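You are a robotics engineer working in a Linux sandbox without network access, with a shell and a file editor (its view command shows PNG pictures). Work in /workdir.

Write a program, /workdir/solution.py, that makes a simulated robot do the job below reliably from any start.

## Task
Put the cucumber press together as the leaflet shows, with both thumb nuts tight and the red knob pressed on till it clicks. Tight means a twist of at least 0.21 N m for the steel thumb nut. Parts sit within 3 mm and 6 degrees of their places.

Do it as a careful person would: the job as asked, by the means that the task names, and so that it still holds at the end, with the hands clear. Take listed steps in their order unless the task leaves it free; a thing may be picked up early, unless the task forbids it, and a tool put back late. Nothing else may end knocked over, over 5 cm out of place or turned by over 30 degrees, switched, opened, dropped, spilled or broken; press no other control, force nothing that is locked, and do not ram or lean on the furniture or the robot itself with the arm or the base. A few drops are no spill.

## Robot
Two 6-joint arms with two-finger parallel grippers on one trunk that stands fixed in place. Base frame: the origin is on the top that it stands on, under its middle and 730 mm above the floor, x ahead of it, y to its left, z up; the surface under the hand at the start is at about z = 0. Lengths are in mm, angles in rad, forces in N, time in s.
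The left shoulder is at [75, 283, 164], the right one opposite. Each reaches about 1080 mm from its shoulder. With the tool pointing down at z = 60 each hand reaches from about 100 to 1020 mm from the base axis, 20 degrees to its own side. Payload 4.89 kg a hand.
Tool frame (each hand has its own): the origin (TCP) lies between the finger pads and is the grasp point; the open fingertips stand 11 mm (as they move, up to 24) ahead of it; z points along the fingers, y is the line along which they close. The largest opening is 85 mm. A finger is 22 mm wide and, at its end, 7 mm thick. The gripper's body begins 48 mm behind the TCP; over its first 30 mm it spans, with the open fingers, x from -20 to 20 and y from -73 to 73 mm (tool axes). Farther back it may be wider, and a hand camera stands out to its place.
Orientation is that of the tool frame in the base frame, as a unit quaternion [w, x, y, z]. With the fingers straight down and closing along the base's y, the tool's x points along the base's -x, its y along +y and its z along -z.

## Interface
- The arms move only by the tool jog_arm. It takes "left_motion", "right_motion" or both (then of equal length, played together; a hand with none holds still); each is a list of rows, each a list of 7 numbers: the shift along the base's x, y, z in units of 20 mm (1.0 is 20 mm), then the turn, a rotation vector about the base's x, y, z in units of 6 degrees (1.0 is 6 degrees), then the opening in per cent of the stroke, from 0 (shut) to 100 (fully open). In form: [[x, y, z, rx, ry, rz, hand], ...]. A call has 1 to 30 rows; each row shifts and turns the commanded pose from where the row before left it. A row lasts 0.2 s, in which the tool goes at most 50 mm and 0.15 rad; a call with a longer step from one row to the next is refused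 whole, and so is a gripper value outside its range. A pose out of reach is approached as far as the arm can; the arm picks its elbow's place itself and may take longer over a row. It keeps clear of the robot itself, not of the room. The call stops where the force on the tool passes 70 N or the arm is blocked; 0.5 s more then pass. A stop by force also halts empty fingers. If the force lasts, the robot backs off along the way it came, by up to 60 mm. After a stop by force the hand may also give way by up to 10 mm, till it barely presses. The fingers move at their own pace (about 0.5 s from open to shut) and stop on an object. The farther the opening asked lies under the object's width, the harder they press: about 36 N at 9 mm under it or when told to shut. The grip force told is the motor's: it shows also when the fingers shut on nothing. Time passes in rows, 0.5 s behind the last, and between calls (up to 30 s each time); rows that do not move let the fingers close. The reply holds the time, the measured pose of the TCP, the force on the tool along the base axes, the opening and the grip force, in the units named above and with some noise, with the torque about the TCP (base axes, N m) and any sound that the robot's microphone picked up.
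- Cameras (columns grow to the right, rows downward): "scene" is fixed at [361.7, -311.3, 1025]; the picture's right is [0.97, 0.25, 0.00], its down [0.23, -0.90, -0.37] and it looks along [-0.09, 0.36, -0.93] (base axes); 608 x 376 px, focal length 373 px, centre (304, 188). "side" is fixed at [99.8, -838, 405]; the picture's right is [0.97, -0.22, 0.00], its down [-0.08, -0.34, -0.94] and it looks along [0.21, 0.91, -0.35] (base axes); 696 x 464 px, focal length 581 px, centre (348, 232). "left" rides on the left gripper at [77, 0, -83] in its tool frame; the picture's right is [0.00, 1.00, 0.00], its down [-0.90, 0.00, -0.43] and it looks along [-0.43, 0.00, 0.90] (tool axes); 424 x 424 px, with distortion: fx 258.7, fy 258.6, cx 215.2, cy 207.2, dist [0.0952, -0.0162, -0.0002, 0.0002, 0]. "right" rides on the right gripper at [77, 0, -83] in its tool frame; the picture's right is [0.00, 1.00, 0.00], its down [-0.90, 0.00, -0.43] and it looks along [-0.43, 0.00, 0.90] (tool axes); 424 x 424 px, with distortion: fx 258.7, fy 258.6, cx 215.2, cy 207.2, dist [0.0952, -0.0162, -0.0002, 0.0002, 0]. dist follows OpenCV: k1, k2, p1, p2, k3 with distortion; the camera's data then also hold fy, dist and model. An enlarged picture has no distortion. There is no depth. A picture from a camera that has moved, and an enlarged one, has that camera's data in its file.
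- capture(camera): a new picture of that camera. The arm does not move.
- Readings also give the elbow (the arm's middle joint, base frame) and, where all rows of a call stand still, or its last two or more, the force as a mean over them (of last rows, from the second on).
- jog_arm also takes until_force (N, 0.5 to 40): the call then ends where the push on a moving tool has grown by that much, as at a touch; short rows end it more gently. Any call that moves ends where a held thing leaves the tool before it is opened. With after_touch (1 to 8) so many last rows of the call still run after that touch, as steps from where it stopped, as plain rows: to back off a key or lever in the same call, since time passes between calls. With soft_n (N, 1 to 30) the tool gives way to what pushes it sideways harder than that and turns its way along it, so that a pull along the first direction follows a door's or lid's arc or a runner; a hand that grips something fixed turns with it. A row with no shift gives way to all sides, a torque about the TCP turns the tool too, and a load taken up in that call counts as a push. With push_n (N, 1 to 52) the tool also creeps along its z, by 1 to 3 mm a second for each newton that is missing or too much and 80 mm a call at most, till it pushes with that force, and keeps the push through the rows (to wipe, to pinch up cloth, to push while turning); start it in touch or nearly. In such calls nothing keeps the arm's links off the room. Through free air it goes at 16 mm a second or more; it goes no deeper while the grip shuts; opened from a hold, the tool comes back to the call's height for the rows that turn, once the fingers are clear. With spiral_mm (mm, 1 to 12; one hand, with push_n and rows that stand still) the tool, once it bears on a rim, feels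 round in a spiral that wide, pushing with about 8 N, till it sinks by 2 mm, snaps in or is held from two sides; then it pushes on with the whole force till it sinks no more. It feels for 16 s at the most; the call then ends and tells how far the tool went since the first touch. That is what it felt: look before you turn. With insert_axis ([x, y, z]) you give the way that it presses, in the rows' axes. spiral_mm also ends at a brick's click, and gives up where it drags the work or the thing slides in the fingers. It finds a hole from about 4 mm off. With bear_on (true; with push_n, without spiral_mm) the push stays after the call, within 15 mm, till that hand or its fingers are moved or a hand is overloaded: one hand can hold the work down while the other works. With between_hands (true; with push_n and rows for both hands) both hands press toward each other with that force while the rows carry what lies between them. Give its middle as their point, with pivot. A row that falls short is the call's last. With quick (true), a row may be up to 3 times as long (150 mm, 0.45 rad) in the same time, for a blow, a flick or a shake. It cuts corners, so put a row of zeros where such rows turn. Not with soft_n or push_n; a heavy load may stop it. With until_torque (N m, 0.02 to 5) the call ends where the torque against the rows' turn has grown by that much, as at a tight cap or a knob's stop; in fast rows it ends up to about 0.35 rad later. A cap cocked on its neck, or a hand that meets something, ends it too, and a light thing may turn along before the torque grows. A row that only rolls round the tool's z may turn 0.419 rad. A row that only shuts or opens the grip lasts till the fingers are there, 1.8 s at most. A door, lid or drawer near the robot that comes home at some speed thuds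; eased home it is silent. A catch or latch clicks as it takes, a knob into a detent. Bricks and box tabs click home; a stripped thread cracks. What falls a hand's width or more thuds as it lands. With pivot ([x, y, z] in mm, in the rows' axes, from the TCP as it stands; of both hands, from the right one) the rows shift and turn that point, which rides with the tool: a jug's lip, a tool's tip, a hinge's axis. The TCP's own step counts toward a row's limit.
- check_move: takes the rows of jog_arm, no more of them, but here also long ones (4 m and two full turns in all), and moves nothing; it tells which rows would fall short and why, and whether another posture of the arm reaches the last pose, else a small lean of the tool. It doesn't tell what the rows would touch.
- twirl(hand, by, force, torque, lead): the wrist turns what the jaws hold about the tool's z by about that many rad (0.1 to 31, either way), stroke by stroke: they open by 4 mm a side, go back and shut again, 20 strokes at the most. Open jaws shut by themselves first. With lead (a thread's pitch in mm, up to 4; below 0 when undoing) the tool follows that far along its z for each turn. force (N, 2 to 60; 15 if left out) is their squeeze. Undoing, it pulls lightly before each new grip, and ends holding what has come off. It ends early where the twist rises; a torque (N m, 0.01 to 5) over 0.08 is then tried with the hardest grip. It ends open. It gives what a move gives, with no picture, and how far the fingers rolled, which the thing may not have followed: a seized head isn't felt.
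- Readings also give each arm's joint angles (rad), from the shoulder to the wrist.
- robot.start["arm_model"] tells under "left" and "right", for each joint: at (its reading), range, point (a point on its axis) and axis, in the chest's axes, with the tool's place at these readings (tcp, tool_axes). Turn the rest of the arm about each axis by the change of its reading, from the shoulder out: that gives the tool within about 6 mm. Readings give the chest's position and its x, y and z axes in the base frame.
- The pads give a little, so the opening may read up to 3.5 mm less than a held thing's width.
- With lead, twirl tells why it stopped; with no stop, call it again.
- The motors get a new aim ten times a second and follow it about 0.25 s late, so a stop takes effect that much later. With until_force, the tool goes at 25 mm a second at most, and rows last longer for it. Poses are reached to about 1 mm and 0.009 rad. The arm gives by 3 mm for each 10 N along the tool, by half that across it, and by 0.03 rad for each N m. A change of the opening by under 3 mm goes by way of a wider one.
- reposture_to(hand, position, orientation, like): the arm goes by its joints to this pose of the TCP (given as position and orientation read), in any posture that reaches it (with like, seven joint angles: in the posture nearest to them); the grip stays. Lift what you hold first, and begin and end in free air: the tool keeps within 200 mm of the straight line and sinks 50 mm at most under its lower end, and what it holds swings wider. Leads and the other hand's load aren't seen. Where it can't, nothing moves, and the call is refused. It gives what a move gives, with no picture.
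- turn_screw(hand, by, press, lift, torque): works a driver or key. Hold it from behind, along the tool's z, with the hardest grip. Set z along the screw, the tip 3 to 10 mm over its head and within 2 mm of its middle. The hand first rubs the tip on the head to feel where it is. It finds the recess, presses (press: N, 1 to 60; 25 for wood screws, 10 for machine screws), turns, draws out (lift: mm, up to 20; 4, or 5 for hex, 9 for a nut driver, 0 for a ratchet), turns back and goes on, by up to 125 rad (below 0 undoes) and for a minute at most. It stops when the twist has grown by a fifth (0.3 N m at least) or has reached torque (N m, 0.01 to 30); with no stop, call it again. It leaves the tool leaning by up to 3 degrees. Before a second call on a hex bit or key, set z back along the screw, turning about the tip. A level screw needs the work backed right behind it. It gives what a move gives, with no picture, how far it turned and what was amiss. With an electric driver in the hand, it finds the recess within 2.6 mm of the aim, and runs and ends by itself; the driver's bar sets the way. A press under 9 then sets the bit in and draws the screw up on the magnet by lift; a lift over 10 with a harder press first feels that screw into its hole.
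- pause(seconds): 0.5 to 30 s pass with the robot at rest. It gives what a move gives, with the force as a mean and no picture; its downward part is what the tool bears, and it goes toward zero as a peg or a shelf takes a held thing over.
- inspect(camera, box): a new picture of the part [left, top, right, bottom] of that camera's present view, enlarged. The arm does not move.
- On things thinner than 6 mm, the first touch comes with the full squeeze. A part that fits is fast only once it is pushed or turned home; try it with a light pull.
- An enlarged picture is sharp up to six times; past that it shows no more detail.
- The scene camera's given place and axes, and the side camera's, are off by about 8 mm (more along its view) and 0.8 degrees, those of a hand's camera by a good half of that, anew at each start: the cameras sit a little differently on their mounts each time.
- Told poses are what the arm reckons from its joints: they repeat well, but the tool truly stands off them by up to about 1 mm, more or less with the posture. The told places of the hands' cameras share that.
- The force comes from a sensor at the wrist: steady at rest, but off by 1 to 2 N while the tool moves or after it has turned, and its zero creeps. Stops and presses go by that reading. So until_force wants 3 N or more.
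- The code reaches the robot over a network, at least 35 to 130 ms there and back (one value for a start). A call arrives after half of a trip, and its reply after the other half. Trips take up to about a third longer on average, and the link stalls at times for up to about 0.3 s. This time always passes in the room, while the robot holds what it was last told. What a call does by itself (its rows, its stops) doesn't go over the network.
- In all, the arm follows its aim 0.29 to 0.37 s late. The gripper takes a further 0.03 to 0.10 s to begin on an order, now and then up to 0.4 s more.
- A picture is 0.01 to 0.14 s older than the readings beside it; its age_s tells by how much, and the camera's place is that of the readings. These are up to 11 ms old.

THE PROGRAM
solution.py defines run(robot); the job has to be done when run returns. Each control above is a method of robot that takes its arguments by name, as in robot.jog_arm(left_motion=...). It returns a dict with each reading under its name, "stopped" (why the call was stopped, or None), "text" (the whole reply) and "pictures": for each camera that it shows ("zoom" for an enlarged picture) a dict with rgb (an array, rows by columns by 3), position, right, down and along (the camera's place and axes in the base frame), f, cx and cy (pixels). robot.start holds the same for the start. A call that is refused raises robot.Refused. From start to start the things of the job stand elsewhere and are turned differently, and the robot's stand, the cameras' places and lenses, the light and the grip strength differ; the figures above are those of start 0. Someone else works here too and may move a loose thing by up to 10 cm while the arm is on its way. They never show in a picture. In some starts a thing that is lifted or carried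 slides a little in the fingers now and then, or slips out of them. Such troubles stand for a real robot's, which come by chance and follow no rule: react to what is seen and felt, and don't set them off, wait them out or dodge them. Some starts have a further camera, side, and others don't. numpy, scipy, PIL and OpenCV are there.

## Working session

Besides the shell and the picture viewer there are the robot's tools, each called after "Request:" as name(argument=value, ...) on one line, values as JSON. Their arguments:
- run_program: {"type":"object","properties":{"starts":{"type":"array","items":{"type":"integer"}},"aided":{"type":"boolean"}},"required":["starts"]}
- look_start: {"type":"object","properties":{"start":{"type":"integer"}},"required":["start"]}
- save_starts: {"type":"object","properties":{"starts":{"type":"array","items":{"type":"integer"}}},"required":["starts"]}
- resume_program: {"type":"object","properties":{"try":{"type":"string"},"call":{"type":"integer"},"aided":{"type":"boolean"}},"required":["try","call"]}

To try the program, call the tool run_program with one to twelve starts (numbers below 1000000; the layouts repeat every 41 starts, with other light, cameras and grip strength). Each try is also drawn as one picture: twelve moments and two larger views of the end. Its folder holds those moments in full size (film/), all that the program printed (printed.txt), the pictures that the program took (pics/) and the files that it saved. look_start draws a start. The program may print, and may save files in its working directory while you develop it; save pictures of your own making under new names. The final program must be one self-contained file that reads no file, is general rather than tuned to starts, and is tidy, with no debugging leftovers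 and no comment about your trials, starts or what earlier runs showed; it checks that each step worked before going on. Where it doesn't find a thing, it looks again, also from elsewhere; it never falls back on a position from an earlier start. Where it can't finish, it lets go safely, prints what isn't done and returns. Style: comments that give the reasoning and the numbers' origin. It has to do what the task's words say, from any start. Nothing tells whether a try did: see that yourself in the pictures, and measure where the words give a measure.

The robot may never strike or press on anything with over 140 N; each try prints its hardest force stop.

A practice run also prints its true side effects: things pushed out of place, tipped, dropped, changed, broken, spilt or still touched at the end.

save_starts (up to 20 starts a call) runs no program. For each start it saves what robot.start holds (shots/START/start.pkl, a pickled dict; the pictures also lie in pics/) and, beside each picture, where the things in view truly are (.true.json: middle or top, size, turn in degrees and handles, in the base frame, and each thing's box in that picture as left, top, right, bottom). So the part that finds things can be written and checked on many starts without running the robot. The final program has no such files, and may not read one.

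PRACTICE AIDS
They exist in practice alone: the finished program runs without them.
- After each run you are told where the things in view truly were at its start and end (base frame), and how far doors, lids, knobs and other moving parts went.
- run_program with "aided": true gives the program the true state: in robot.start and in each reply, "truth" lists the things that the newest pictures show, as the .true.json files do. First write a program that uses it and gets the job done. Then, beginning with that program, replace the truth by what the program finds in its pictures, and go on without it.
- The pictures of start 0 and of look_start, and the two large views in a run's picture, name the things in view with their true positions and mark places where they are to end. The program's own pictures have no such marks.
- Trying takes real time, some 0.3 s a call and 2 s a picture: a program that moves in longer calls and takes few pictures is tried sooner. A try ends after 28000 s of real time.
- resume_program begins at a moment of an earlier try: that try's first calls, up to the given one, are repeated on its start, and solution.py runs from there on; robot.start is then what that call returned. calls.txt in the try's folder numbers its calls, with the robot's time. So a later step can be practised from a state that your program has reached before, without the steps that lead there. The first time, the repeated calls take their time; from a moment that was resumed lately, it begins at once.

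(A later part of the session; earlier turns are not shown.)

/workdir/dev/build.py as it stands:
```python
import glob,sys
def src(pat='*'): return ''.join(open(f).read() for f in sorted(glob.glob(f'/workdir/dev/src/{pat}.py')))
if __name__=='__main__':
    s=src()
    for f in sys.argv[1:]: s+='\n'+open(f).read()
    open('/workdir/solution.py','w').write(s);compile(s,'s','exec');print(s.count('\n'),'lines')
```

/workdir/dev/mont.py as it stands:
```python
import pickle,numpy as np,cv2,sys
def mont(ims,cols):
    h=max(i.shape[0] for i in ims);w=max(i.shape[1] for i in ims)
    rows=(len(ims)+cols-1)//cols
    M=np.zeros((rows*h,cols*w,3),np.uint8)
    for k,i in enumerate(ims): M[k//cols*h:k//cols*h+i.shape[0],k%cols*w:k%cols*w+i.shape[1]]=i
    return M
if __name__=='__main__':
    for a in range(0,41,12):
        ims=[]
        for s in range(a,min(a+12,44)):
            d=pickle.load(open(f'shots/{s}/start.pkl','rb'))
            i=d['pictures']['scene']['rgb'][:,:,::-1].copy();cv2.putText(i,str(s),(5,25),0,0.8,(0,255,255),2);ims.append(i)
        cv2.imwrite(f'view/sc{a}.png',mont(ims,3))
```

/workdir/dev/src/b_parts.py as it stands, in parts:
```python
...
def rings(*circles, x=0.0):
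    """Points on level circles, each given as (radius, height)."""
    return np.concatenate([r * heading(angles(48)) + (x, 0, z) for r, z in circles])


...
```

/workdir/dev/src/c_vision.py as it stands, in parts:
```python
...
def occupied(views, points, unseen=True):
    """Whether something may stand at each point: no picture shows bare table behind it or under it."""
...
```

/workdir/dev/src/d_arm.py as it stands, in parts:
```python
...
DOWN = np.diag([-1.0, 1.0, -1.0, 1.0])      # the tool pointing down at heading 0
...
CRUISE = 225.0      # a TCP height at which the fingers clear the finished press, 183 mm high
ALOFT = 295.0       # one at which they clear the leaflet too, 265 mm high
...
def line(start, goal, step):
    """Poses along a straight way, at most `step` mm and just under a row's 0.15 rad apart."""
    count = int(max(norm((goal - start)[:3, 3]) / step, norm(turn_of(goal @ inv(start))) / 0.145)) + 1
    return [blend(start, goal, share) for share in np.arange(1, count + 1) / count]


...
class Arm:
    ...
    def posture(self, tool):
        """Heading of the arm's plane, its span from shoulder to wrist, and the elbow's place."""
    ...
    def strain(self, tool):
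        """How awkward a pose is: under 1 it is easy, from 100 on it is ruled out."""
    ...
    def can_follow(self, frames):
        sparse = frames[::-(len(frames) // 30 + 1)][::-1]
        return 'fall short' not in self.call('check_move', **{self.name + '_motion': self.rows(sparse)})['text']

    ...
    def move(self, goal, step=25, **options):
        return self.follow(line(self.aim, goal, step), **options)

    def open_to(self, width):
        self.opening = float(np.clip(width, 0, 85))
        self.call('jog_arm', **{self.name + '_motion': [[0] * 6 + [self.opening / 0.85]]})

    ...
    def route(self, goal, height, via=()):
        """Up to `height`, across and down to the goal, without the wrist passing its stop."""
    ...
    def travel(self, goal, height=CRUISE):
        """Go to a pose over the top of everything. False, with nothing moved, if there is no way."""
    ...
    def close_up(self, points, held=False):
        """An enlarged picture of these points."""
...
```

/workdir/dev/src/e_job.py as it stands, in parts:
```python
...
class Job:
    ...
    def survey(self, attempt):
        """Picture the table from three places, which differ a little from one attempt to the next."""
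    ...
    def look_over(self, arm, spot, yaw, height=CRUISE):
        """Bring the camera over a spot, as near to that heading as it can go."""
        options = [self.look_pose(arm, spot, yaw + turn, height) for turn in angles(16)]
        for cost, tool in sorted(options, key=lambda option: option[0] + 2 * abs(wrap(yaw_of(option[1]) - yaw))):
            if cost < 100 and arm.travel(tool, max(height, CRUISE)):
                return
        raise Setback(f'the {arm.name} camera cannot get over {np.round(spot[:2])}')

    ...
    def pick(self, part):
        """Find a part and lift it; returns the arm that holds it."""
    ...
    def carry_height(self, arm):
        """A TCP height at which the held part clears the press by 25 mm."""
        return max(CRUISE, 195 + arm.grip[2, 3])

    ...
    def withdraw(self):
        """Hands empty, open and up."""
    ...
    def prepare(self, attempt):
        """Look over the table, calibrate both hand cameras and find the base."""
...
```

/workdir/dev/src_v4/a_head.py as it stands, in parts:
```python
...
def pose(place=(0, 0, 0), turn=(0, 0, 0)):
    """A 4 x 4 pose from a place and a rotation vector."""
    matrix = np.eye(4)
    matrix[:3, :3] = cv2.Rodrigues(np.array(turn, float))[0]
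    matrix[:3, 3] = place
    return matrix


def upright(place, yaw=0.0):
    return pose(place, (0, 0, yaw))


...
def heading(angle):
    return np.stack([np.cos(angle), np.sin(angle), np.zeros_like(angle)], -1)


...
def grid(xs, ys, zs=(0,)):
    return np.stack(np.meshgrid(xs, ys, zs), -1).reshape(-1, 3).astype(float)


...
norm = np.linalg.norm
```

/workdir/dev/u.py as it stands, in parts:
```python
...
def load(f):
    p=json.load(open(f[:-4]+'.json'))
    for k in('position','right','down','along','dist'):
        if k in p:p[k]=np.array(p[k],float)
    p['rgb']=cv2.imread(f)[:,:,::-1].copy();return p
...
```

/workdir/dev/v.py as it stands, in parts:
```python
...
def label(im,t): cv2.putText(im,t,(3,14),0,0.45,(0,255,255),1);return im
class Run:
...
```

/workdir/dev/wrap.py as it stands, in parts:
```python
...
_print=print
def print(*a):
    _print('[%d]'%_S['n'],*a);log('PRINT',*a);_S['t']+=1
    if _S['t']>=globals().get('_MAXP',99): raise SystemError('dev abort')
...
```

```bash
cd /workdir; dev/L 022_start16 395 432 200; python3 dev/slides.py 022
```

```text
395 534s r tighten<persist n13 [198.1,4.2,163.6] F [0.9,-0.9,-1.3] M [0.18,0.11,-0.02] w 39.9 0.1 
 FIT tighten NUT [394,396] q0.98 [198.8 4.1 139.1] d [ 0. -0.1 -0.9] [0. 0. 0.] ERR [-0.2 0.1 0.1] tilt 0/0.0
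397 535s r move<tighten<persist n1 [198.1,4.2,163.7] F [1.0,-0.9,-1.1] M [0.19,0.12,-0.03] w 39.9 0.1 
398 536s r open_to<tighten<persist n1 [198.1,4.1,163.7] F [1.2,-2.0,-1.0] M [0.2,0.12,-0.04] w 28.9 6.0 
399 538s r tighten<persist n12 [198.6,4.3,163.7] F [-0.1,-2.3,1.0] M [0.06,0.32,0.11] w 29.3 8.1 6 the held thing left the tool; the commanded pose is now the measured one
400 539s r open_to<tighten<persist n1 [198.5,4.8,163.7] F [0.9,-0.9,-1.2] M [0.16,0.12,-0.01] w 39.9 0.1 
402 541s r tighten<persist n13 [198.2,4.6,163.7] F [1.3,-1.2,-1.1] M [0.21,0.17,-0.05] w 39.9 0.1 right hand out of reach,approached as far as the arm can: row 6 (row 6: joint 6 at its end (1 is at th
 FIT tighten NUT [401,403] q0.97 [198.6 4.1 139.1] d [-0.2 0. -0. ] [0. 0. 0.] ERR [-0.4 0.1 0.1] tilt 0/0.0
404 543s r move<tighten<persist n5 [198.3,4.5,166.3] F [1.1,-1.6,-1.4] M [0.26,0.14,-0.03] w 39.9 0.1 
 TWIST 0.30 [-4,-3,-5,12,23,26,32,-4]
413 553s r move<tighten<persist n3 [198.0,4.0,196.2] F [1.5,-1.1,-1.4] M [0.21,0.17,-0.05] w 40.3 0.0 
 SEARCH thumb nut [11,12,15,16,19,20] [array([ 188.,-330., 0.]),array([ 321.,-459., 0.]),array([503.,186., 0.]),array([307., 65., 0.])] 0.6s
415 559s r travel<park<use<examine n24 [120.0,-130.2,693.5] F [0.5,0.1,-1.2] M [-0.01,0.1,-0.02] w 40.3 0.2 
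416 check l can_follow<way<travel<look_over<examine left hand would fall short: row 8,9,10,11,12,13,14,15,16,17,18,19,20 (row 8: the arm would meet the other arm; short by 6.0 mm and 0.0 rad; another 
418 566s l travel<look_over<examine n27 [261.5,-350.7,294.8] F [0.1,0.1,-0.2] M [-0.02,0.05,-0.01] w 85.1 0.0 
 FIT locate NUT [419] q0.96 [ 188.1 -331.2 -0. ] d [-0. -0. 0.] [0. 0. 0.] ERR [ 0.1 -1.2 0. ] tilt 0/0.0
423 570s l travel<pick<persist n10 [188.3,-331.3,50.9] F [-0.1,-0.4,0.1] M [0.09,0.0,0.0] w 46.4 0.1 
 FIT pick NUT [424] q0.98 [ 188.8 -331.5 0. ] d [-0. 0. 0.] [0. 0. 0.] ERR [ 0.8 -1.5 0. ] tilt 0/0.0
425 572s l move<grab<pick n5 [188.4,-331.4,32.1] F [-0.1,0.7,0.5] M [-0.11,-0.04,0.0] w 46.4 0.1 
426 573s l move<grab<pick n3 [188.1,-331.2,26.7] F [0.2,-0.3,-0.2] M [0.06,0.05,-0.01] w 46.4 0.0 
427 574s l open_to<grab<pick<persist n1 [188.1,-331.2,26.7] F [0.4,-0.1,-0.7] M [0.03,0.09,-0.03] w 34.6 0.0 
428 576s l open_to<grab<pick<persist n1 [188.1,-331.2,26.7] F [0.2,-0.2,-0.6] M [0.05,0.03,-0.02] w 29.3 35.1 
 FIT grab NUT [429] q0.58 [ 188.1 -331.2 0.7] d [ 0. -0. 0.7] [-0. -0. 0.] ERR [ 0.1 -0.2 0.7] tilt 1/0.2
430 577s l move<pick<persist n3 [188.0,-331.2,51.3] F [-0.1,-0.3,-1.3] M [0.03,0.01,-0.03] w 29.3 34.8 
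022_start14 . | SHE OUT@5s,z294 | . | . | BAR OUT@5s,z244 | . | . | . | . | NUT OUT@3s,z196
022_start16 . | SHE(30s) +6@10s | . | . | PLU(22s) +7@20s | . | . | . | . | .
022_start17 . | . | . | . | . | . | . | . | .
022_start18 . | SHE(28s) +5@7s | . | . | PLU(21s) +6@10s | . | . | . | .
022_start20 . | . | . | . | . | . | . | . | . | NUT OUT@6s,z224
022_start22 CUP(24s) +5@7s | SHE OUT@4s,z226 | SHE(28s) +3@11s | . | BAR OUT@3s,z91 | BAR OUT@6s,z244
022_start24 . | . | . | . | . | . | . | . | .
022_start25 . | . | . | . | . | . | . | . | . | .
022_start26 CUP(17s) +4@6s | . | . | . | . | . | . | . | KNO OUT@6s,z224 | .
022_start27 . | SHE(35s) +5@25s | . | . | . | . | . | . | .
022_start28 . | . | . | . | . | YOK(21s) +11@13s | YOK(31s) +4@9s | . | . | .
022_start29 . | . | . | . | PLU OUT@6s,z276 | PLU OUT@2s,z130 | . | .
```

```bash
cd /workdir; dev/L 022_start16 432 462 190; dev/L 022_start16 515 528 190; grep "^402" runs/022_start16/log.txt | cut -c130-
```

```text
433 583s l travel<look_over<find_base<seats n24 [382.1,36.8,224.9] F [0.3,-0.5,-0.8] M [0.07,0.06,0.0] w 28.9 34.9 
 FIT find_base BASE [434] q0.85 [254. 29.2 0. ] d [ 0.9 -0.3 0. ] [0. 0. 0.] ERR [ 1. -0.8 0.5] tilt 0/0.0
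 FIT sight STUDS [435] q0.94 [253.4 29.1 0. ] d [-0.7 0.2 0. ] [ 0. 0. -0.] ERR [ 0.4 -0.9 0.5] tilt 0/0.0
437 586s l travel<place<persist n7 [307.3,55.4,201.5] F [0.3,-0.4,-0.9] M [0.06,0.06,0.0] w 28.9 34.5 
 FIT gauge NUT [438] q0.87 [307.3 55.2 178.5] d [ 0. -0.1 3. ] [-0. 0. -0.] ERR [-2.7 0.2 3.5] tilt 0/0.2
439 586s l move<insert<place n1 [307.3,55.4,201.5] F [-0.2,0.0,-0.4] M [0.0,-0.02,0.0] w 28.9 34.7 
440 589s l move<insert<place n8 [307.6,55.2,179.3] F [-0.4,0.1,-0.5] M [-0.01,-0.05,0.01] w 28.9 34.5 
441 590s l move<insert<place n8 [307.6,55.2,178.8] F [0.1,-0.1,0.7] M [0.01,-0.02,0.02] w 28.9 35.2 5 TOUCH
 FIT gauge NUT [442] q0.96 [307.6 54.9 155.6] d [-0. -0.2 -0.2] [-0. 0. -0.] ERR [-2.4 -0.1 2.6] tilt 0/0.2
443 592s l move<insert<place n3 [307.4,55.1,183.9] F [0.0,0.2,-0.6] M [-0.03,-0.01,-0.03] w 28.9 34.6 
 FIT gauge NUT [444] q0.85 [307.4 54.9 161.1] d [-0. -0.2 0.2] [-0. 0. -0.] ERR [-2.6 -0.1 3.1] tilt 0/0.2
445 593s l move<insert<place n1 [307.4,55.2,183.8] F [0.2,0.0,-0.7] M [-0.01,0.01,0.01] w 28.9 34.4 
446 594s l move<insert<place n2 [307.2,55.4,178.7] F [0.1,-0.3,-0.5] M [0.07,0.04,0.0] w 28.9 34.6 
447 595s l move<insert<place n8 [307.2,55.4,178.7] F [0.3,-0.1,0.6] M [-0.01,0.0,-0.02] w 28.9 34.8 4 TOUCH
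 FIT gauge NUT [448] q0.99 [307.2 55.1 156.1] d [-0. -0.3 0.4] [-0. 0. -0.] ERR [-1.8 0.1 3.1] tilt 0/0.2
449 597s l move<insert<place n3 [307.1,55.5,183.8] F [0.3,0.7,-0.9] M [-0.09,0.05,-0.01] w 28.9 34.6 
 FIT gauge NUT [450] q0.69 [307.1 55.3 161.2] d [-0. -0.1 0.4] [-0. 0. -0.] ERR [-1.9 0.3 3.2] tilt 0/0.2
451 598s l move<insert<place n1 [308.2,55.4,183.6] F [0.0,-0.2,-0.5] M [0.03,0.0,0.0] w 28.9 34.7 
452 599s l move<insert<place n2 [308.7,55.6,179.5] F [0.2,-0.3,-0.3] M [0.06,0.03,0.03] w 28.9 34.8 
453 600s l move<insert<place n8 [308.8,55.4,178.7] F [0.4,0.1,0.6] M [-0.03,0.05,0.01] w 28.9 35.0 4 TOUCH
 FIT gauge NUT [454] q0.83 [308.8 55.2 156.1] d [-0. -0.1 0.5] [-0. 0. -0.] ERR [-2.2 0.2 3.1] tilt 0/0.2
455 602s l move<insert<place n3 [308.8,55.3,183.8] F [-0.2,0.1,-1.0] M [-0.01,-0.05,-0.03] w 28.9 34.6 
 FIT gauge NUT [456] q1.00 [308.8 54.9 161. ] d [-0. -0.3 0.2] [-0. 0. -0.] ERR [-2.2 -0.1 3. ] tilt 0/0.2
457 603s l move<insert<place n1 [308.6,56.4,183.8] F [0.0,-0.1,-0.6] M [0.01,0.0,-0.01] w 28.9 34.7 
458 604s l move<insert<place n2 [308.2,56.4,178.7] F [0.2,0.0,0.4] M [-0.01,0.01,0.0] w 28.9 34.7 
459 605s l move<insert<place n8 [308.2,56.3,178.7] F [0.2,-0.2,0.6] M [0.0,0.0,0.0] w 28.9 34.4 5 TOUCH
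 FIT gauge NUT [460] q0.91 [308.2 56. 156.1] d [-0. -0.2 0.4] [-0. 0. -0.] ERR [-1.8 0. 3.1] tilt 0/0.2
461 607s l move<insert<place n3 [308.2,56.5,184.2] F [-0.1,0.3,-0.9] M [-0.01,-0.03,0.02] w 28.9 34.8 
 FIT gauge NUT [462] q0.90 [308.2 56.2 161. ] d [-0. -0.2 -0.2] [-0. 0. -0.] ERR [-1.8 0.2 3. ] tilt 0/0.2
515 653s l move<insert<place n3 [307.6,52.5,183.9] F [-0.1,0.2,-0.7] M [-0.04,-0.03,-0.04] w 28.9 34.6 
 FIT gauge NUT [516] q0.99 [307.6 52.2 161.1] d [-0. -0.3 0.3] [-0. 0. -0.] ERR [-2.4 0.2 3.1] tilt 0/0.2
517 655s l move<insert<place n2 [309.3,54.0,183.9] F [-0.1,0.1,-1.0] M [-0.03,-0.02,0.04] w 28.9 34.6 
518 656s l move<insert<place n2 [309.1,54.2,179.4] F [0.2,0.0,0.0] M [0.0,0.03,0.0] w 28.9 34.4 
519 657s l move<insert<place n8 [309.4,53.8,178.7] F [-0.3,-0.1,0.5] M [0.02,-0.04,-0.01] w 28.9 35.2 4 TOUCH
 FIT gauge NUT [520] q0.92 [309.4 53.5 155.8] d [-0. -0.2 0.1] [-0. 0. -0.] ERR [-2.6 -0.5 2.8] tilt 0/0.2
521 659s l move<insert<place n3 [309.2,54.1,183.3] F [0.3,0.3,-1.3] M [-0.06,0.05,-0.01] w 28.9 35.5 
 FIT gauge NUT [522] q0.92 [309.2 53.8 160.6] d [-0. -0.2 0.3] [-0. 0. -0.] ERR [-1.8 -0.2 3.6] tilt 0/0.2
523 660s l move<insert<place n2 [309.4,54.0,187.0] F [0.0,-0.2,-0.4] M [0.03,0.01,-0.02] w 28.9 34.5 
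PRINT Setback: the thumb nut does not go home.
525 664s l travel<set_down<withdraw<persist n16 [400.7,-80.2,63.7] F [-1.0,0.0,-2.2] M [-0.01,-0.13,0.0] w 28.9 35.0 
 FIT gauge NUT [526] q0.98 [400.5 -80.5 41.4] d [ 0. -0.3 0.7] [0. 0. 0.] ERR [-1.5 1.6 3.4] tilt 0/0.2
527 666s l move<set_down<withdraw<persist n2 [400.3,-80.3,53.4] F [-1.0,-0.1,-2.0] M [0.02,-0.12,0.01] w 28.9 34.5 
528 667s l move<set_down<withdraw<persist n4 [400.4,-80.5,37.9] F [0.0,-0.2,-0.2] M [0.03,0.02,0.0] w 28.9 34.7 
t of reach, approached as far as the arm can: row 6 (row 6: joint 6 at its end (1 is at the shoulder); short by 1.0 mm and 0.122 rad)
```

```bash
cd /workdir; cat > dev/drop.py <<'E'
def _run(robot):
    import zlib
    job=Job(robot);job.prepare(0);rng=np.random.default_rng(zlib.crc32(str(robot.start['right_position']).encode()))
    R=job.arms[0];_S['drops']=[]
    for part,_ in list(job.steps):
        try:
            arm=job.pick(part)
            for _ in range(300):
                sp=np.array([rng.uniform(170,420),rng.uniform(-280,280),0]);yaw=arm.posture(upright(sp)@DOWN)[0]+rng.choice([-1,1])*rng.uniform(1.8,2.5)
                if norm((sp-job.base[:3,3])[:2])<150 or occupied(job.overview,sp+rings((10,0),(30,0),(50,0))).any(): continue
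                g=upright(sp+(0,0,250),yaw)@DOWN;g2=g@pose(turn=(0,-rng.uniform(1.0,1.9),0))
                if arm.strain(g)<5 and arm.can_follow(arm.route(g,260)+line(g,g2,20)): break
            arm.travel(g,job.carry_height(arm));arm.move(g2);arm.part=None;arm.open_to(85);arm.move(g)
        except Setback as e:
            print(e);job.withdraw()
        robot.pause(seconds=3)
    job.survey(0);_S['ov']=[v.n for v in job.overview];_S['mounts']={a.name:a.camera.mount for a in job.arms};_S['base']=job.base
    T={}
    for n in _S['ov']:
        for t in _S['truth'][n]: T[t['name'],tuple(np.round(np.array(t['centre'])/20))]=t
    for t in sorted(T.values(),key=lambda t:-t['centre'][1]):
        nm=t['name'].split()[-1]
        if nm not in 'cup shelf funnel barrel plunger yoke nut knob'.split(): continue
        c=np.array(t['centre'],float);ns=[];r={'shelf':80,'yoke':80,'plunger':55,'barrel':42,'nut':18,'knob':24}.get(nm,32)
        try:
            yaw=R.posture(upright(c)@DOWN)[0]+rng.uniform(-1.5,1.5)
            for aside in (0,170):
                job.look_over(R,c-aside*heading(yaw),yaw,ALOFT if not aside else CRUISE);ns.append(R.close_up(c+grid((-r,r),(-r,r))).n)
        except Setback as e: print(e)
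        _S['drops'].append((t,ns));_print(nm,t['tilt'],end='; ')
E
python3 dev/build.py dev/wrap.py dev/drop.py; python3 -c "
import pickle;S=pickle.load(open('runs/021_start20/rec.pkl','rb'));T=S['truth'][max(S['truth'])];print([t for t in T if 'funnel' in t['name']] or T[0])"
```

```text
1243 lines
[{'name': 'strainer funnel', 'centre': [351.0, -142.0, 17.0], 'size': [58.0, 58.0, 32.0], 'yaw': 0.0, 'tilt': 35, 'foot_top_z': [-20.0, 53.0]}]
```

Request:
run_program(starts=[3,6,15,17,23,24,25,27], aided=true)

```text
start 3: the program ran to its end; ended at 523 s after 353 calls; force stops 0; side effects: cp nut0 was dropped, not set down; cp shelf was dropped, not set down; cp yoke was dropped, not set down; cp plunger was dropped, not set down; cp barrel was dropped, not set down; cp nut1 was dropped, not set down; picture: runs/023_start3/film.png
truly, at the start (base frame, mm): press base middle [252.0, 1.0, 76.0], turned 68.0 degrees; juice cup middle [81.0, 157.0, 13.0], turned -33.0 degrees; press shelf middle [376.0, 270.0, 15.0], turned -17.0 degrees; strainer funnel middle [416.0, 72.0, 16.0], turned -96.0 degrees; press barrel middle [407.0, -146.0, 30.0], turned 136.0 degrees; press plunger middle [136.0, -182.0, 47.0], turned 71.0 degrees; press yoke middle [401.0, 349.0, 17.0], turned -17.0 degrees; steel thumb nut middle [423.0, -60.0, 8.0], turned 128.0 degrees; steel thumb nut middle [332.0, -345.0, 8.0], turned -119.0 degrees; palm knob middle [482.0, -304.0, 13.0], turned 56.0 degrees; cucumber press leaflet middle [605.0, -26.0, 133.0], turned -87.0 degrees; bar rest middle [387.0, 306.0, 6.0], turned -17.0 degrees; strainer rest middle [365.0, 170.0, 9.0], turned -90.0 degrees; cell cap middle [465.0, -465.0, 13.0], turned -90.0 degrees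; cell cap middle [390.0, -465.0, 13.0], turned -90.0 degrees
truly, at the end (base frame, mm): press base middle [252.0, 1.0, 76.0], turned 68.0 degrees; juice cup middle [329.0, -160.0, 13.0], turned -167.0 degrees; press shelf middle [222.0, -258.0, 3.0], turned -85.0 degrees; strainer funnel middle [342.0, -49.0, 16.0], turned 37.0 degrees; press barrel middle [190.0, -89.0, 37.0], turned 44.0 degrees; press plunger middle [164.0, -155.0, 47.0], turned -67.0 degrees; press yoke middle [268.0, -144.0, 12.0], turned -67.0 degrees; steel thumb nut middle [350.0, -310.0, 8.0], turned -49.0 degrees; steel thumb nut middle [314.0, -39.0, 15.0], turned -90.0 degrees; palm knob middle [198.0, 100.0, 13.0], turned -112.0 degrees; round cell middle [255.0, -465.0, 25.0], turned -90.0 degrees; round cell middle [320.0, -465.0, 25.0], turned -90.0 degrees; cell cap middle [390.0, -465.0, 13.0], turned -90.0 degrees; cell cap middle [465.0, -465.0, 13.0], turned -90.0 degrees; gear cover middle [380.0, -555.0, 17.0], turned -180.0 degrees; cover rest middle [380.0, -555.0, 6.0], turned 0.0 degrees
knob 0; nut 90; funnel 36; barrel 163; yoke 6; plunger 0; cup 180; shelf 0; nut 180; END

start 6: the program ran to its end; ended at 582 s after 364 calls; force stops 0; side effects: cp nut1 was dropped, not set down; cp barrel was dropped, not set down; cp yoke was dropped, not set down; cp plunger was dropped, not set down; cp nut0 was dropped, not set down; cp shelf was dropped, not set down; picture: runs/023_start6/film.png
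truly, at the start (base frame, mm): press base middle [240.0, -50.0, 76.0], turned -90.0 degrees; juice cup middle [61.0, -98.0, 13.0], turned 12.0 degrees; press shelf middle [168.0, 221.0, 15.0], turned -16.0 degrees; strainer funnel middle [372.0, 30.0, 16.0], turned -53.0 degrees; press barrel middle [448.0, -304.0, 30.0], turned -164.0 degrees; press plunger middle [190.0, -457.0, 47.0], turned -79.0 degrees; press yoke middle [191.0, 300.0, 17.0], turned -16.0 degrees; steel thumb nut middle [300.0, -183.0, 8.0], turned -39.0 degrees; steel thumb nut middle [387.0, -135.0, 8.0], turned -129.0 degrees; palm knob middle [403.0, -58.0, 13.0], turned -148.0 degrees; cucumber press leaflet middle [564.0, 25.0, 133.0], turned -88.0 degrees; second left window handle middle [729.0, -415.0, 647.0], turned to 0.0 degrees (shut 0.0, open 90.0)
truly, at the end (base frame, mm): press base middle [240.0, -50.0, 76.0], turned -90.0 degrees; juice cup middle [297.0, -385.0, 13.0], turned -158.0 degrees; press shelf middle [440.0, 12.0, 3.0], turned 93.0 degrees; strainer funnel middle [190.0, -188.0, 29.0], turned -78.0 degrees; press barrel middle [440.0, -95.0, 28.0], turned -74.0 degrees; press plunger middle [194.0, -382.0, 16.0], turned -85.0 degrees; press yoke middle [249.0, -378.0, 11.0], turned 102.0 degrees; steel thumb nut middle [381.0, -222.0, 8.0], turned 70.0 degrees; steel thumb nut middle [339.0, -118.0, 15.0], turned -52.0 degrees; palm knob middle [391.0, -51.0, 13.0], turned -144.0 degrees; round cell middle [270.0, -515.0, 25.0], turned -90.0 degrees; cell cap middle [340.0, -515.0, 13.0], turned -90.0 degrees; round cell middle [205.0, -515.0, 25.0], turned -90.0 degrees; cell cap middle [415.0, -515.0, 13.0], turned -90.0 degrees; gear cover middle [330.0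, -605.0, 17.0], turned -180.0 degrees; cover rest middle [330.0, -605.0, 6.0], turned 0.0 degrees
truly, parts that move: second left window handle turns from 0 (shut) to 90 (open) degrees: 0 at the start, 0 to 0 on the way, 0 at the end; second left window sash turns from 0 (shut) to 80 (open) degrees: 0 at the start, 0 to 0 on the way, 0 at the end
[296] the knob has been moved
shelf 0; knob 0; barrel 90; nut 90; funnel 90; nut 0; yoke 160; plunger 104; cup 180; END

start 15: the program ran to its end; ended at 578 s after 375 calls; force stops 0; side effects: cp nut1 was dropped, not set down; cp plunger was dropped, not set down; cp barrel was dropped, not set down; cp yoke was dropped, not set down; cp shelf was dropped, not set down; cp nut0 was dropped, not set down; picture: runs/023_start15/film.png
truly, at the start (base frame, mm): press base middle [184.0, -184.0, 76.0], turned -173.0 degrees; juice cup middle [239.0, 124.0, 13.0], turned -104.0 degrees; press shelf middle [384.0, 293.0, 15.0], turned 10.0 degrees; strainer funnel middle [153.0, -5.0, 16.0], turned 16.0 degrees; press barrel middle [440.0, -172.0, 30.0], turned -120.0 degrees; press plunger middle [297.0, 25.0, 47.0], turned 97.0 degrees; press yoke middle [370.0, 374.0, 17.0], turned 10.0 degrees; steel thumb nut middle [199.0, -361.0, 8.0], turned -56.0 degrees; steel thumb nut middle [333.0, -255.0, 8.0], turned 168.0 degrees; palm knob middle [329.0, -176.0, 13.0], turned -174.0 degrees; cucumber press leaflet middle [614.0, 0.0, 133.0], turned -90.0 degrees; strainer rest middle [365.0, 170.0, 9.0], turned -90.0 degrees; bar rest middle [378.0, 330.0, 6.0], turned 10.0 degrees; cell cap middle [465.0, -465.0, 13.0], turned -90.0 degrees; cell cap middle [390.0, -465.0, 13.0], turned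 -90.0 degrees
truly, at the end (base frame, mm): press base middle [184.0, -184.0, 76.0], turned -173.0 degrees; juice cup middle [182.0, 212.0, 13.0], turned -2.0 degrees; press shelf middle [233.0, -22.0, 3.0], turned 173.0 degrees; strainer funnel middle [78.0, 90.0, 16.0], turned 70.0 degrees; press barrel middle [475.0, 262.0, 30.0], turned -13.0 degrees; press plunger middle [386.0, -20.0, 47.0], turned -83.0 degrees; press yoke middle [127.0, 284.0, 5.0], turned 170.0 degrees; steel thumb nut middle [501.0, -49.0, 8.0], turned -5.0 degrees; steel thumb nut middle [325.0, -49.0, 15.0], turned -146.0 degrees; palm knob middle [340.0, -340.0, 13.0], turned -108.0 degrees; round cell middle [320.0, -465.0, 25.0], turned -90.0 degrees; round cell middle [255.0, -465.0, 25.0], turned -90.0 degrees; cell cap middle [390.0, -465.0, 13.0], turned -90.0 degrees; cell cap middle [465.0, -465.0, 13.0], turned -90.0 degrees; gear cover middle [380.0, -555.0, 17.0], turned -180.0 degrees; cover rest middle [380.0, -555.0, 6.0], turned 0.0 degrees
[131] the strainer was not found within reach
yoke 0; barrel 180; cup 0; funnel 180; plunger 0; shelf 0; nut 0; nut 90; knob 180; END

start 17: the program ran to its end; ended at 567 s after 385 calls; force stops 0; side effects: cp nut1 was dropped, not set down; cp barrel was dropped, not set down; cp nut0 was dropped, not set down; cp yoke was dropped, not set down; cp plunger was dropped, not set down; cp shelf was dropped, not set down; picture: runs/023_start17/film.png
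truly, at the start (base frame, mm): press base middle [319.0, -45.0, 76.0], turned -80.0 degrees; juice cup middle [126.0, -128.0, 13.0], turned 6.0 degrees; press shelf middle [311.0, 278.0, 15.0], turned -14.0 degrees; strainer funnel middle [253.0, 172.0, 16.0], turned -105.0 degrees; press barrel middle [162.0, -29.0, 30.0], turned -104.0 degrees; press plunger middle [279.0, -268.0, 47.0], turned 105.0 degrees; press yoke middle [331.0, 359.0, 17.0], turned -14.0 degrees; steel thumb nut middle [449.0, -16.0, 8.0], turned -112.0 degrees; steel thumb nut middle [433.0, -358.0, 8.0], turned 123.0 degrees; palm knob middle [304.0, -353.0, 13.0], turned -33.0 degrees; cucumber press leaflet middle [605.0, 1.0, 133.0], turned -89.0 degrees; cell cap middle [465.0, -465.0, 13.0], turned -90.0 degrees; cell cap middle [390.0, -465.0, 13.0], turned -90.0 degrees; round cell middle [320.0, -465.0, 25.0], turned -90.0 degrees; bar rest middle [320.0, 315.0, 6.0], turned -14.0 degrees
truly, at the end (base frame, mm): press base middle [319.0, -45.0, 76.0], turned -80.0 degrees; juice cup middle [225.0, 66.0, 13.0], turned -107.0 degrees; press shelf middle [88.0, 251.0, 3.0], turned -2.0 degrees; strainer funnel middle [332.0, -292.0, 17.0], turned -21.0 degrees; press barrel middle [625.0, -546.0, 30.0], turned -5.0 degrees; press plunger middle [381.0, 70.0, 52.0], turned 1.0 degrees; press yoke middle [237.0, -271.0, 5.0], turned -153.0 degrees; steel thumb nut middle [450.0, -268.0, 15.0], turned 51.0 degrees; steel thumb nut middle [174.0, -188.0, 8.0], turned 0.0 degrees; palm knob middle [171.0, -265.0, 17.0], turned -82.0 degrees; cell cap middle [465.0, -465.0, 13.0], turned -90.0 degrees; cell cap middle [390.0, -465.0, 13.0], turned -90.0 degrees; gear cover middle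 [379.0, -552.0, 17.0], turned 177.0 degrees; cover rest middle [380.0, -555.0, 6.0], turned 0.0 degrees; round cell middle [320.0, -465.0, 25.0], turned -90.0 degrees; round cell middle [255.0, -465.0, 25.0], turned -90.0 degrees
shelf 0; plunger 17; cup 0; nut 0; knob 21; nut 90; yoke 0; funnel 35; barrel 180; END

start 23: the program ran to its end; ended at 576 s after 356 calls; force stops 0; side effects: cp nut0 was dropped, not set down; cp plunger was dropped, not set down; cp yoke was dropped, not set down; cp shelf was dropped, not set down; cp barrel was dropped, not set down; cp nut1 was dropped, not set down; picture: runs/023_start23/film.png
truly, at the start (base frame, mm): press base middle [138.0, -109.0, 76.0], turned 92.0 degrees; juice cup middle [98.0, 64.0, 13.0], turned 179.0 degrees; press shelf middle [255.0, 166.0, 15.0], turned -14.0 degrees; strainer funnel middle [269.0, 11.0, 18.0], turned -74.0 degrees; press barrel middle [292.0, -300.0, 30.0], turned -178.0 degrees; press plunger middle [263.0, -114.0, 47.0], turned -140.0 degrees; press yoke middle [276.0, 246.0, 17.0], turned -14.0 degrees; steel thumb nut middle [390.0, -198.0, 8.0], turned 101.0 degrees; steel thumb nut middle [352.0, -149.0, 8.0], turned -1.0 degrees; palm knob middle [230.0, -381.0, 13.0], turned 79.0 degrees; cucumber press leaflet middle [536.0, -65.0, 133.0], turned -89.0 degrees; cell cap middle [415.0, -565.0, 13.0], turned -90.0 degrees; bar rest middle [265.0, 203.0, 6.0], turned -14.0 degrees; cell cap middle [340.0, -565.0, 13.0], turned -90.0 degrees
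truly, at the end (base frame, mm): press base middle [138.0, -109.0, 76.0], turned 92.0 degrees; juice cup middle [333.0, -240.0, 13.0], turned 28.0 degrees; press shelf middle [258.0, -96.0, 10.0], turned 12.0 degrees; strainer funnel middle [617.0, -547.0, 17.0], turned 54.0 degrees; press barrel middle [396.0, 236.0, 29.0], turned 96.0 degrees; press plunger middle [365.0, 80.0, 47.0], turned 110.0 degrees; press yoke middle [239.0, -158.0, 13.0], turned -165.0 degrees; steel thumb nut middle [389.0, -37.0, 8.0], turned -171.0 degrees; steel thumb nut middle [309.0, -288.0, 8.0], turned 117.0 degrees; palm knob middle [384.0, 12.0, 13.0], turned -1.0 degrees; cell cap middle [415.0, -565.0, 13.0], turned -90.0 degrees; cell cap middle [340.0, -565.0, 13.0], turned -90.0 degrees; gear cover middle [330.0, -655.0, 17.0], turned -180.0 degrees; cover rest middle [330.0, -655.0, 6.0], turned 0.0 degrees; round cell middle [270.0, -565.0, 25.0], turned -90.0 degrees; round cell middle [205.0, -565.0, 25.0], turned -90.0 degrees
[165] ARM left wrist leant on something, up to 28 N
[166] ARM left wrist leant on something, up to 8 N
barrel 90; plunger 0; knob 180; nut 0; shelf 175; yoke 6; cup 0; nut 180; funnel 35; END

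start 24: the program ran to its end; ended at 581 s after 361 calls; force stops 0; side effects: cp shelf was dropped, not set down; cp nut0 was dropped, not set down; cp nut1 was dropped, not set down; cp barrel was dropped, not set down; cp yoke was dropped, not set down; cp plunger was dropped, not set down; picture: runs/023_start24/film.png
truly, at the start (base frame, mm): press base middle [294.0, -121.0, 76.0], turned -98.0 degrees; juice cup middle [172.0, -63.0, 13.0], turned 68.0 degrees; press shelf middle [299.0, 177.0, 15.0], turned 4.0 degrees; strainer funnel middle [236.0, 49.0, 16.0], turned 62.0 degrees; press barrel middle [219.0, -278.0, 30.0], turned -59.0 degrees; press plunger middle [471.0, -320.0, 47.0], turned -38.0 degrees; press yoke middle [293.0, 260.0, 17.0], turned 4.0 degrees; steel thumb nut middle [399.0, -348.0, 8.0], turned 52.0 degrees; steel thumb nut middle [395.0, -188.0, 8.0], turned -112.0 degrees; palm knob middle [409.0, -56.0, 13.0], turned -75.0 degrees; cucumber press leaflet middle [569.0, -25.0, 133.0], turned -85.0 degrees; cell cap middle [465.0, -565.0, 13.0], turned -90.0 degrees; strainer rest middle [365.0, 70.0, 9.0], turned -90.0 degrees; cell cap middle [390.0, -565.0, 13.0], turned -90.0 degrees; bar rest middle [296.0, 215.0, 6.0], turned 4.0 degrees
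truly, at the end (base frame, mm): press base middle [294.0, -121.0, 76.0], turned -98.0 degrees; juice cup middle [416.0, -281.0, 13.0], turned -110.0 degrees; press shelf middle [352.0, -247.0, 22.0], turned 107.0 degrees; strainer funnel middle [351.0, -248.0, 25.0], turned 28.0 degrees; press barrel middle [-1.0, -164.0, 29.0], turned -26.0 degrees; press plunger middle [226.0, -236.0, 16.0], turned -101.0 degrees; press yoke middle [310.0, -274.0, 11.0], turned -68.0 degrees; steel thumb nut middle [405.0, -349.0, 15.0], turned -154.0 degrees; steel thumb nut middle [317.0, -373.0, 8.0], turned 116.0 degrees; palm knob middle [151.0, 39.0, 13.0], turned 30.0 degrees; round cell middle [320.0, -565.0, 25.0], turned -90.0 degrees; round cell middle [255.0, -565.0, 25.0], turned -90.0 degrees; cell cap middle [390.0, -565.0, 13.0], turned -90.0 degrees; cell cap middle [465.0, -565.0, 13.0], turned -90.0 degrees; gear cover middle [380.0, -655.0, 17.0], turned -180.0 degrees; cover rest middle [380.0, -655.0, 6.0], turned 0.0 degrees
knob 0; barrel 90; plunger 104; shelf 15; funnel 15; yoke 175; cup 0; nut 90; nut 180; END

start 25: the program ran to its end; ended at 559 s after 349 calls; force stops 0; side effects: sd cell1 was pushed out of place; cp shelf was dropped, not set down; cp nut0 was dropped, not set down; cp yoke was dropped, not set down; cp barrel was dropped, not set down; cp nut1 was dropped, not set down; picture: runs/023_start25/film.png
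truly, at the start (base frame, mm): press base middle [174.0, 64.0, 76.0], turned 92.0 degrees; juice cup middle [325.0, -53.0, 13.0], turned 170.0 degrees; press shelf middle [332.0, 289.0, 15.0], turned 12.0 degrees; strainer funnel middle [421.0, 122.0, 18.0], turned -85.0 degrees; press barrel middle [220.0, -137.0, 30.0], turned 65.0 degrees; press plunger middle [282.0, 120.0, 47.0], turned 102.0 degrees; press yoke middle [315.0, 371.0, 17.0], turned 12.0 degrees; steel thumb nut middle [335.0, -148.0, 8.0], turned 71.0 degrees; steel thumb nut middle [412.0, -184.0, 8.0], turned -2.0 degrees; palm knob middle [322.0, -266.0, 13.0], turned -25.0 degrees; cucumber press leaflet middle [601.0, -110.0, 133.0], turned -96.0 degrees; bar rest middle [324.0, 327.0, 6.0], turned 12.0 degrees; strainer rest middle [421.0, 122.0, 9.0], turned -85.0 degrees
truly, at the end (base frame, mm): press base middle [174.0, 64.0, 76.0], turned 92.0 degrees; juice cup middle [420.0, -52.0, 13.0], turned 9.0 degrees; press shelf middle [153.0, -188.0, 3.0], turned 157.0 degrees; strainer funnel middle [346.0, -233.0, 16.0], turned -84.0 degrees; press barrel middle [338.0, -466.0, 28.0], turned -123.0 degrees; press plunger middle [266.0, 69.0, 47.0], turned 105.0 degrees; press yoke middle [230.0, 23.0, 18.0], turned 170.0 degrees; steel thumb nut middle [297.0, 199.0, 8.0], turned 103.0 degrees; steel thumb nut middle [224.0, -315.0, 8.0], turned 155.0 degrees; palm knob middle [581.0, 303.0, 21.0], turned 118.0 degrees; round cell middle [255.0, -465.0, 25.0], turned -90.0 degrees; gear cover middle [381.0, -557.0, 17.0], turned -179.0 degrees; cover rest middle [380.0, -555.0, 6.0], turned 0.0 degrees; round cell middle [402.0, -470.0, 13.0], turned 42.0 degrees; cell cap middle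 [416.0, -436.0, 13.0], turned -95.0 degrees; cell cap middle [465.0, -465.0, 13.0], turned -90.0 degrees
[177] the plunger has been moved
knob 90; nut 0; plunger 0; yoke 170; cup 180; shelf 0; funnel 180; nut 0; barrel 90; END

start 27: the program ran to its end; ended at 509 s after 330 calls; force stops 0; side effects: cp nut1 was dropped, not set down; cp plunger was dropped, not set down; cp yoke was dropped, not set down; cp shelf was dropped, not set down; picture: runs/023_start27/film.png
truly, at the start (base frame, mm): press base middle [375.0, 33.0, 76.0], turned -23.0 degrees; juice cup middle [203.0, -60.0, 13.0], turned 67.0 degrees; press shelf middle [189.0, 267.0, 15.0], turned -26.0 degrees; strainer funnel middle [186.0, 48.0, 16.0], turned -12.0 degrees; press barrel middle [443.0, -197.0, 30.0], turned 171.0 degrees; press plunger middle [131.0, -232.0, 47.0], turned -119.0 degrees; press yoke middle [226.0, 341.0, 17.0], turned -26.0 degrees; steel thumb nut middle [126.0, -83.0, 8.0], turned -98.0 degrees; steel thumb nut middle [287.0, -147.0, 8.0], turned -17.0 degrees; palm knob middle [216.0, -168.0, 13.0], turned -168.0 degrees; cucumber press leaflet middle [602.0, -27.0, 133.0], turned -87.0 degrees; strainer rest middle [365.0, 170.0, 9.0], turned -90.0 degrees; bar rest middle [206.0, 301.0, 6.0], turned -26.0 degrees
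truly, at the end (base frame, mm): press base middle [375.0, 33.0, 76.0], turned -23.0 degrees; juice cup middle [298.0, -284.0, 13.0], turned -112.0 degrees; press shelf middle [246.0, -369.0, 16.0], turned 64.0 degrees; strainer funnel middle [303.0, -280.0, 26.0], turned -104.0 degrees; press barrel middle [431.0, -122.0, 30.0], turned 170.0 degrees; press plunger middle [326.0, -148.0, 47.0], turned 51.0 degrees; press yoke middle [145.0, -293.0, 17.0], turned 18.0 degrees; steel thumb nut middle [126.0, -83.0, 8.0], turned -98.0 degrees; steel thumb nut middle [269.0, -194.0, 8.0], turned 111.0 degrees; palm knob middle [349.0, -349.0, 13.0], turned -89.0 degrees; round cell middle [320.0, -465.0, 25.0], turned -90.0 degrees; round cell middle [255.0, -465.0, 25.0], turned -90.0 degrees; cell cap middle [390.0, -465.0, 13.0], turned -90.0 degrees; gear cover middle [380.0, -555.0, 17.0], turned -180.0 degrees; cover rest middle [380.0, -555.0, 6.0], turned 0.0 degrees; cell cap middle [465.0, -465.0, 13.0], turned -90.0 degrees
[153] the barrel has been moved
[218] the thumb nut has been moved
nut 0; barrel 0; plunger 0; nut 180; funnel 0; cup 0; yoke 90; knob 180; shelf 10; END
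```

```bash
cd /workdir/dev
cat > d1.py <<'E'
from v import *
ims=[];want=sys.argv[1].split(',');size=int(sys.argv[2])
for d in sorted(glob.glob('/workdir/runs/023_*')):
    R=Run(d.split('/')[-1])
    for t,ns in R.S['drops']:
        nm=t['name'].split()[-1]
        if nm in want and len(ns)==2 and eval(sys.argv[4] if len(sys.argv)>4 else '1'):
            ims.append((nm,t['tilt'],np.hstack([label(cv2.resize(cv2.imread(R.files[n]),(size,size),interpolation=cv2.INTER_AREA),'%s %s %d'%(R.name[9:],nm[:3],t['tilt'])) for n in ns])))
ims=[i[2] for i in sorted(ims,key=lambda i:i[:2])];cols=int(sys.argv[3]);ims+=[ims[0]*0]*(-len(ims)%cols)
cv2.imwrite('/tmp/m.png',np.vstack([np.hstack(ims[i:i+cols]) for i in range(0,len(ims),cols)]));print(len(ims))
E
python3 d1.py nut 200 4
```

```text
16
```

View /tmp/m.png

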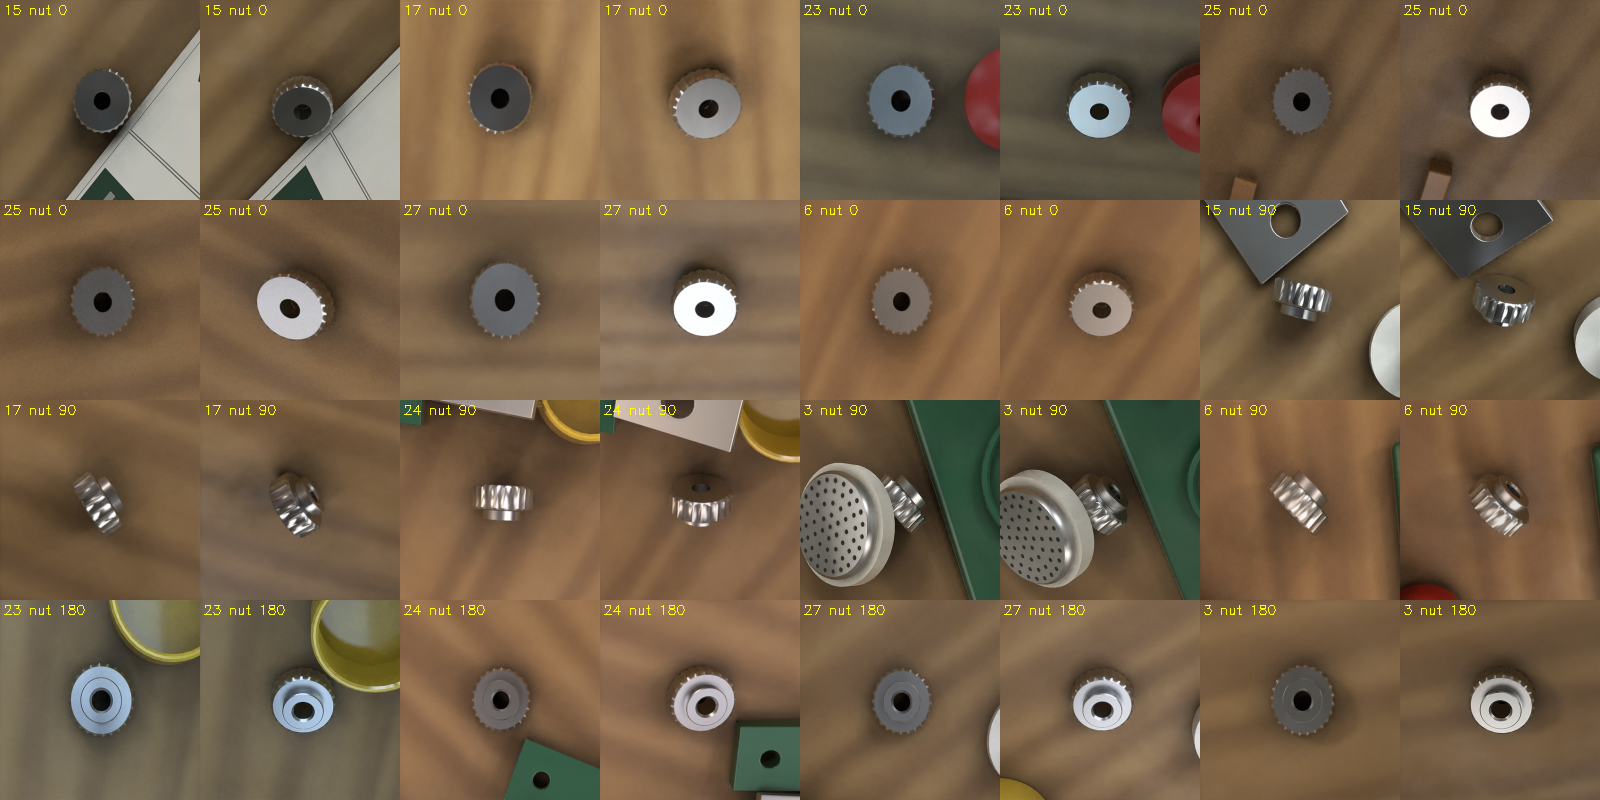

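```bash
cd /workdir/dev; python3 d1.py barrel,funnel,plunger 200 4 "not(nm=='plunger' and t['tilt']==0 and R.name[9:] not in('3',))"; cp /tmp/m.png /tmp/m1.png; python3 d1.py knob,cup,yoke,shelf 160 5 "t['tilt']>0 or R.name[9:] in ('3','24','17')"
```

```text
20
25
```

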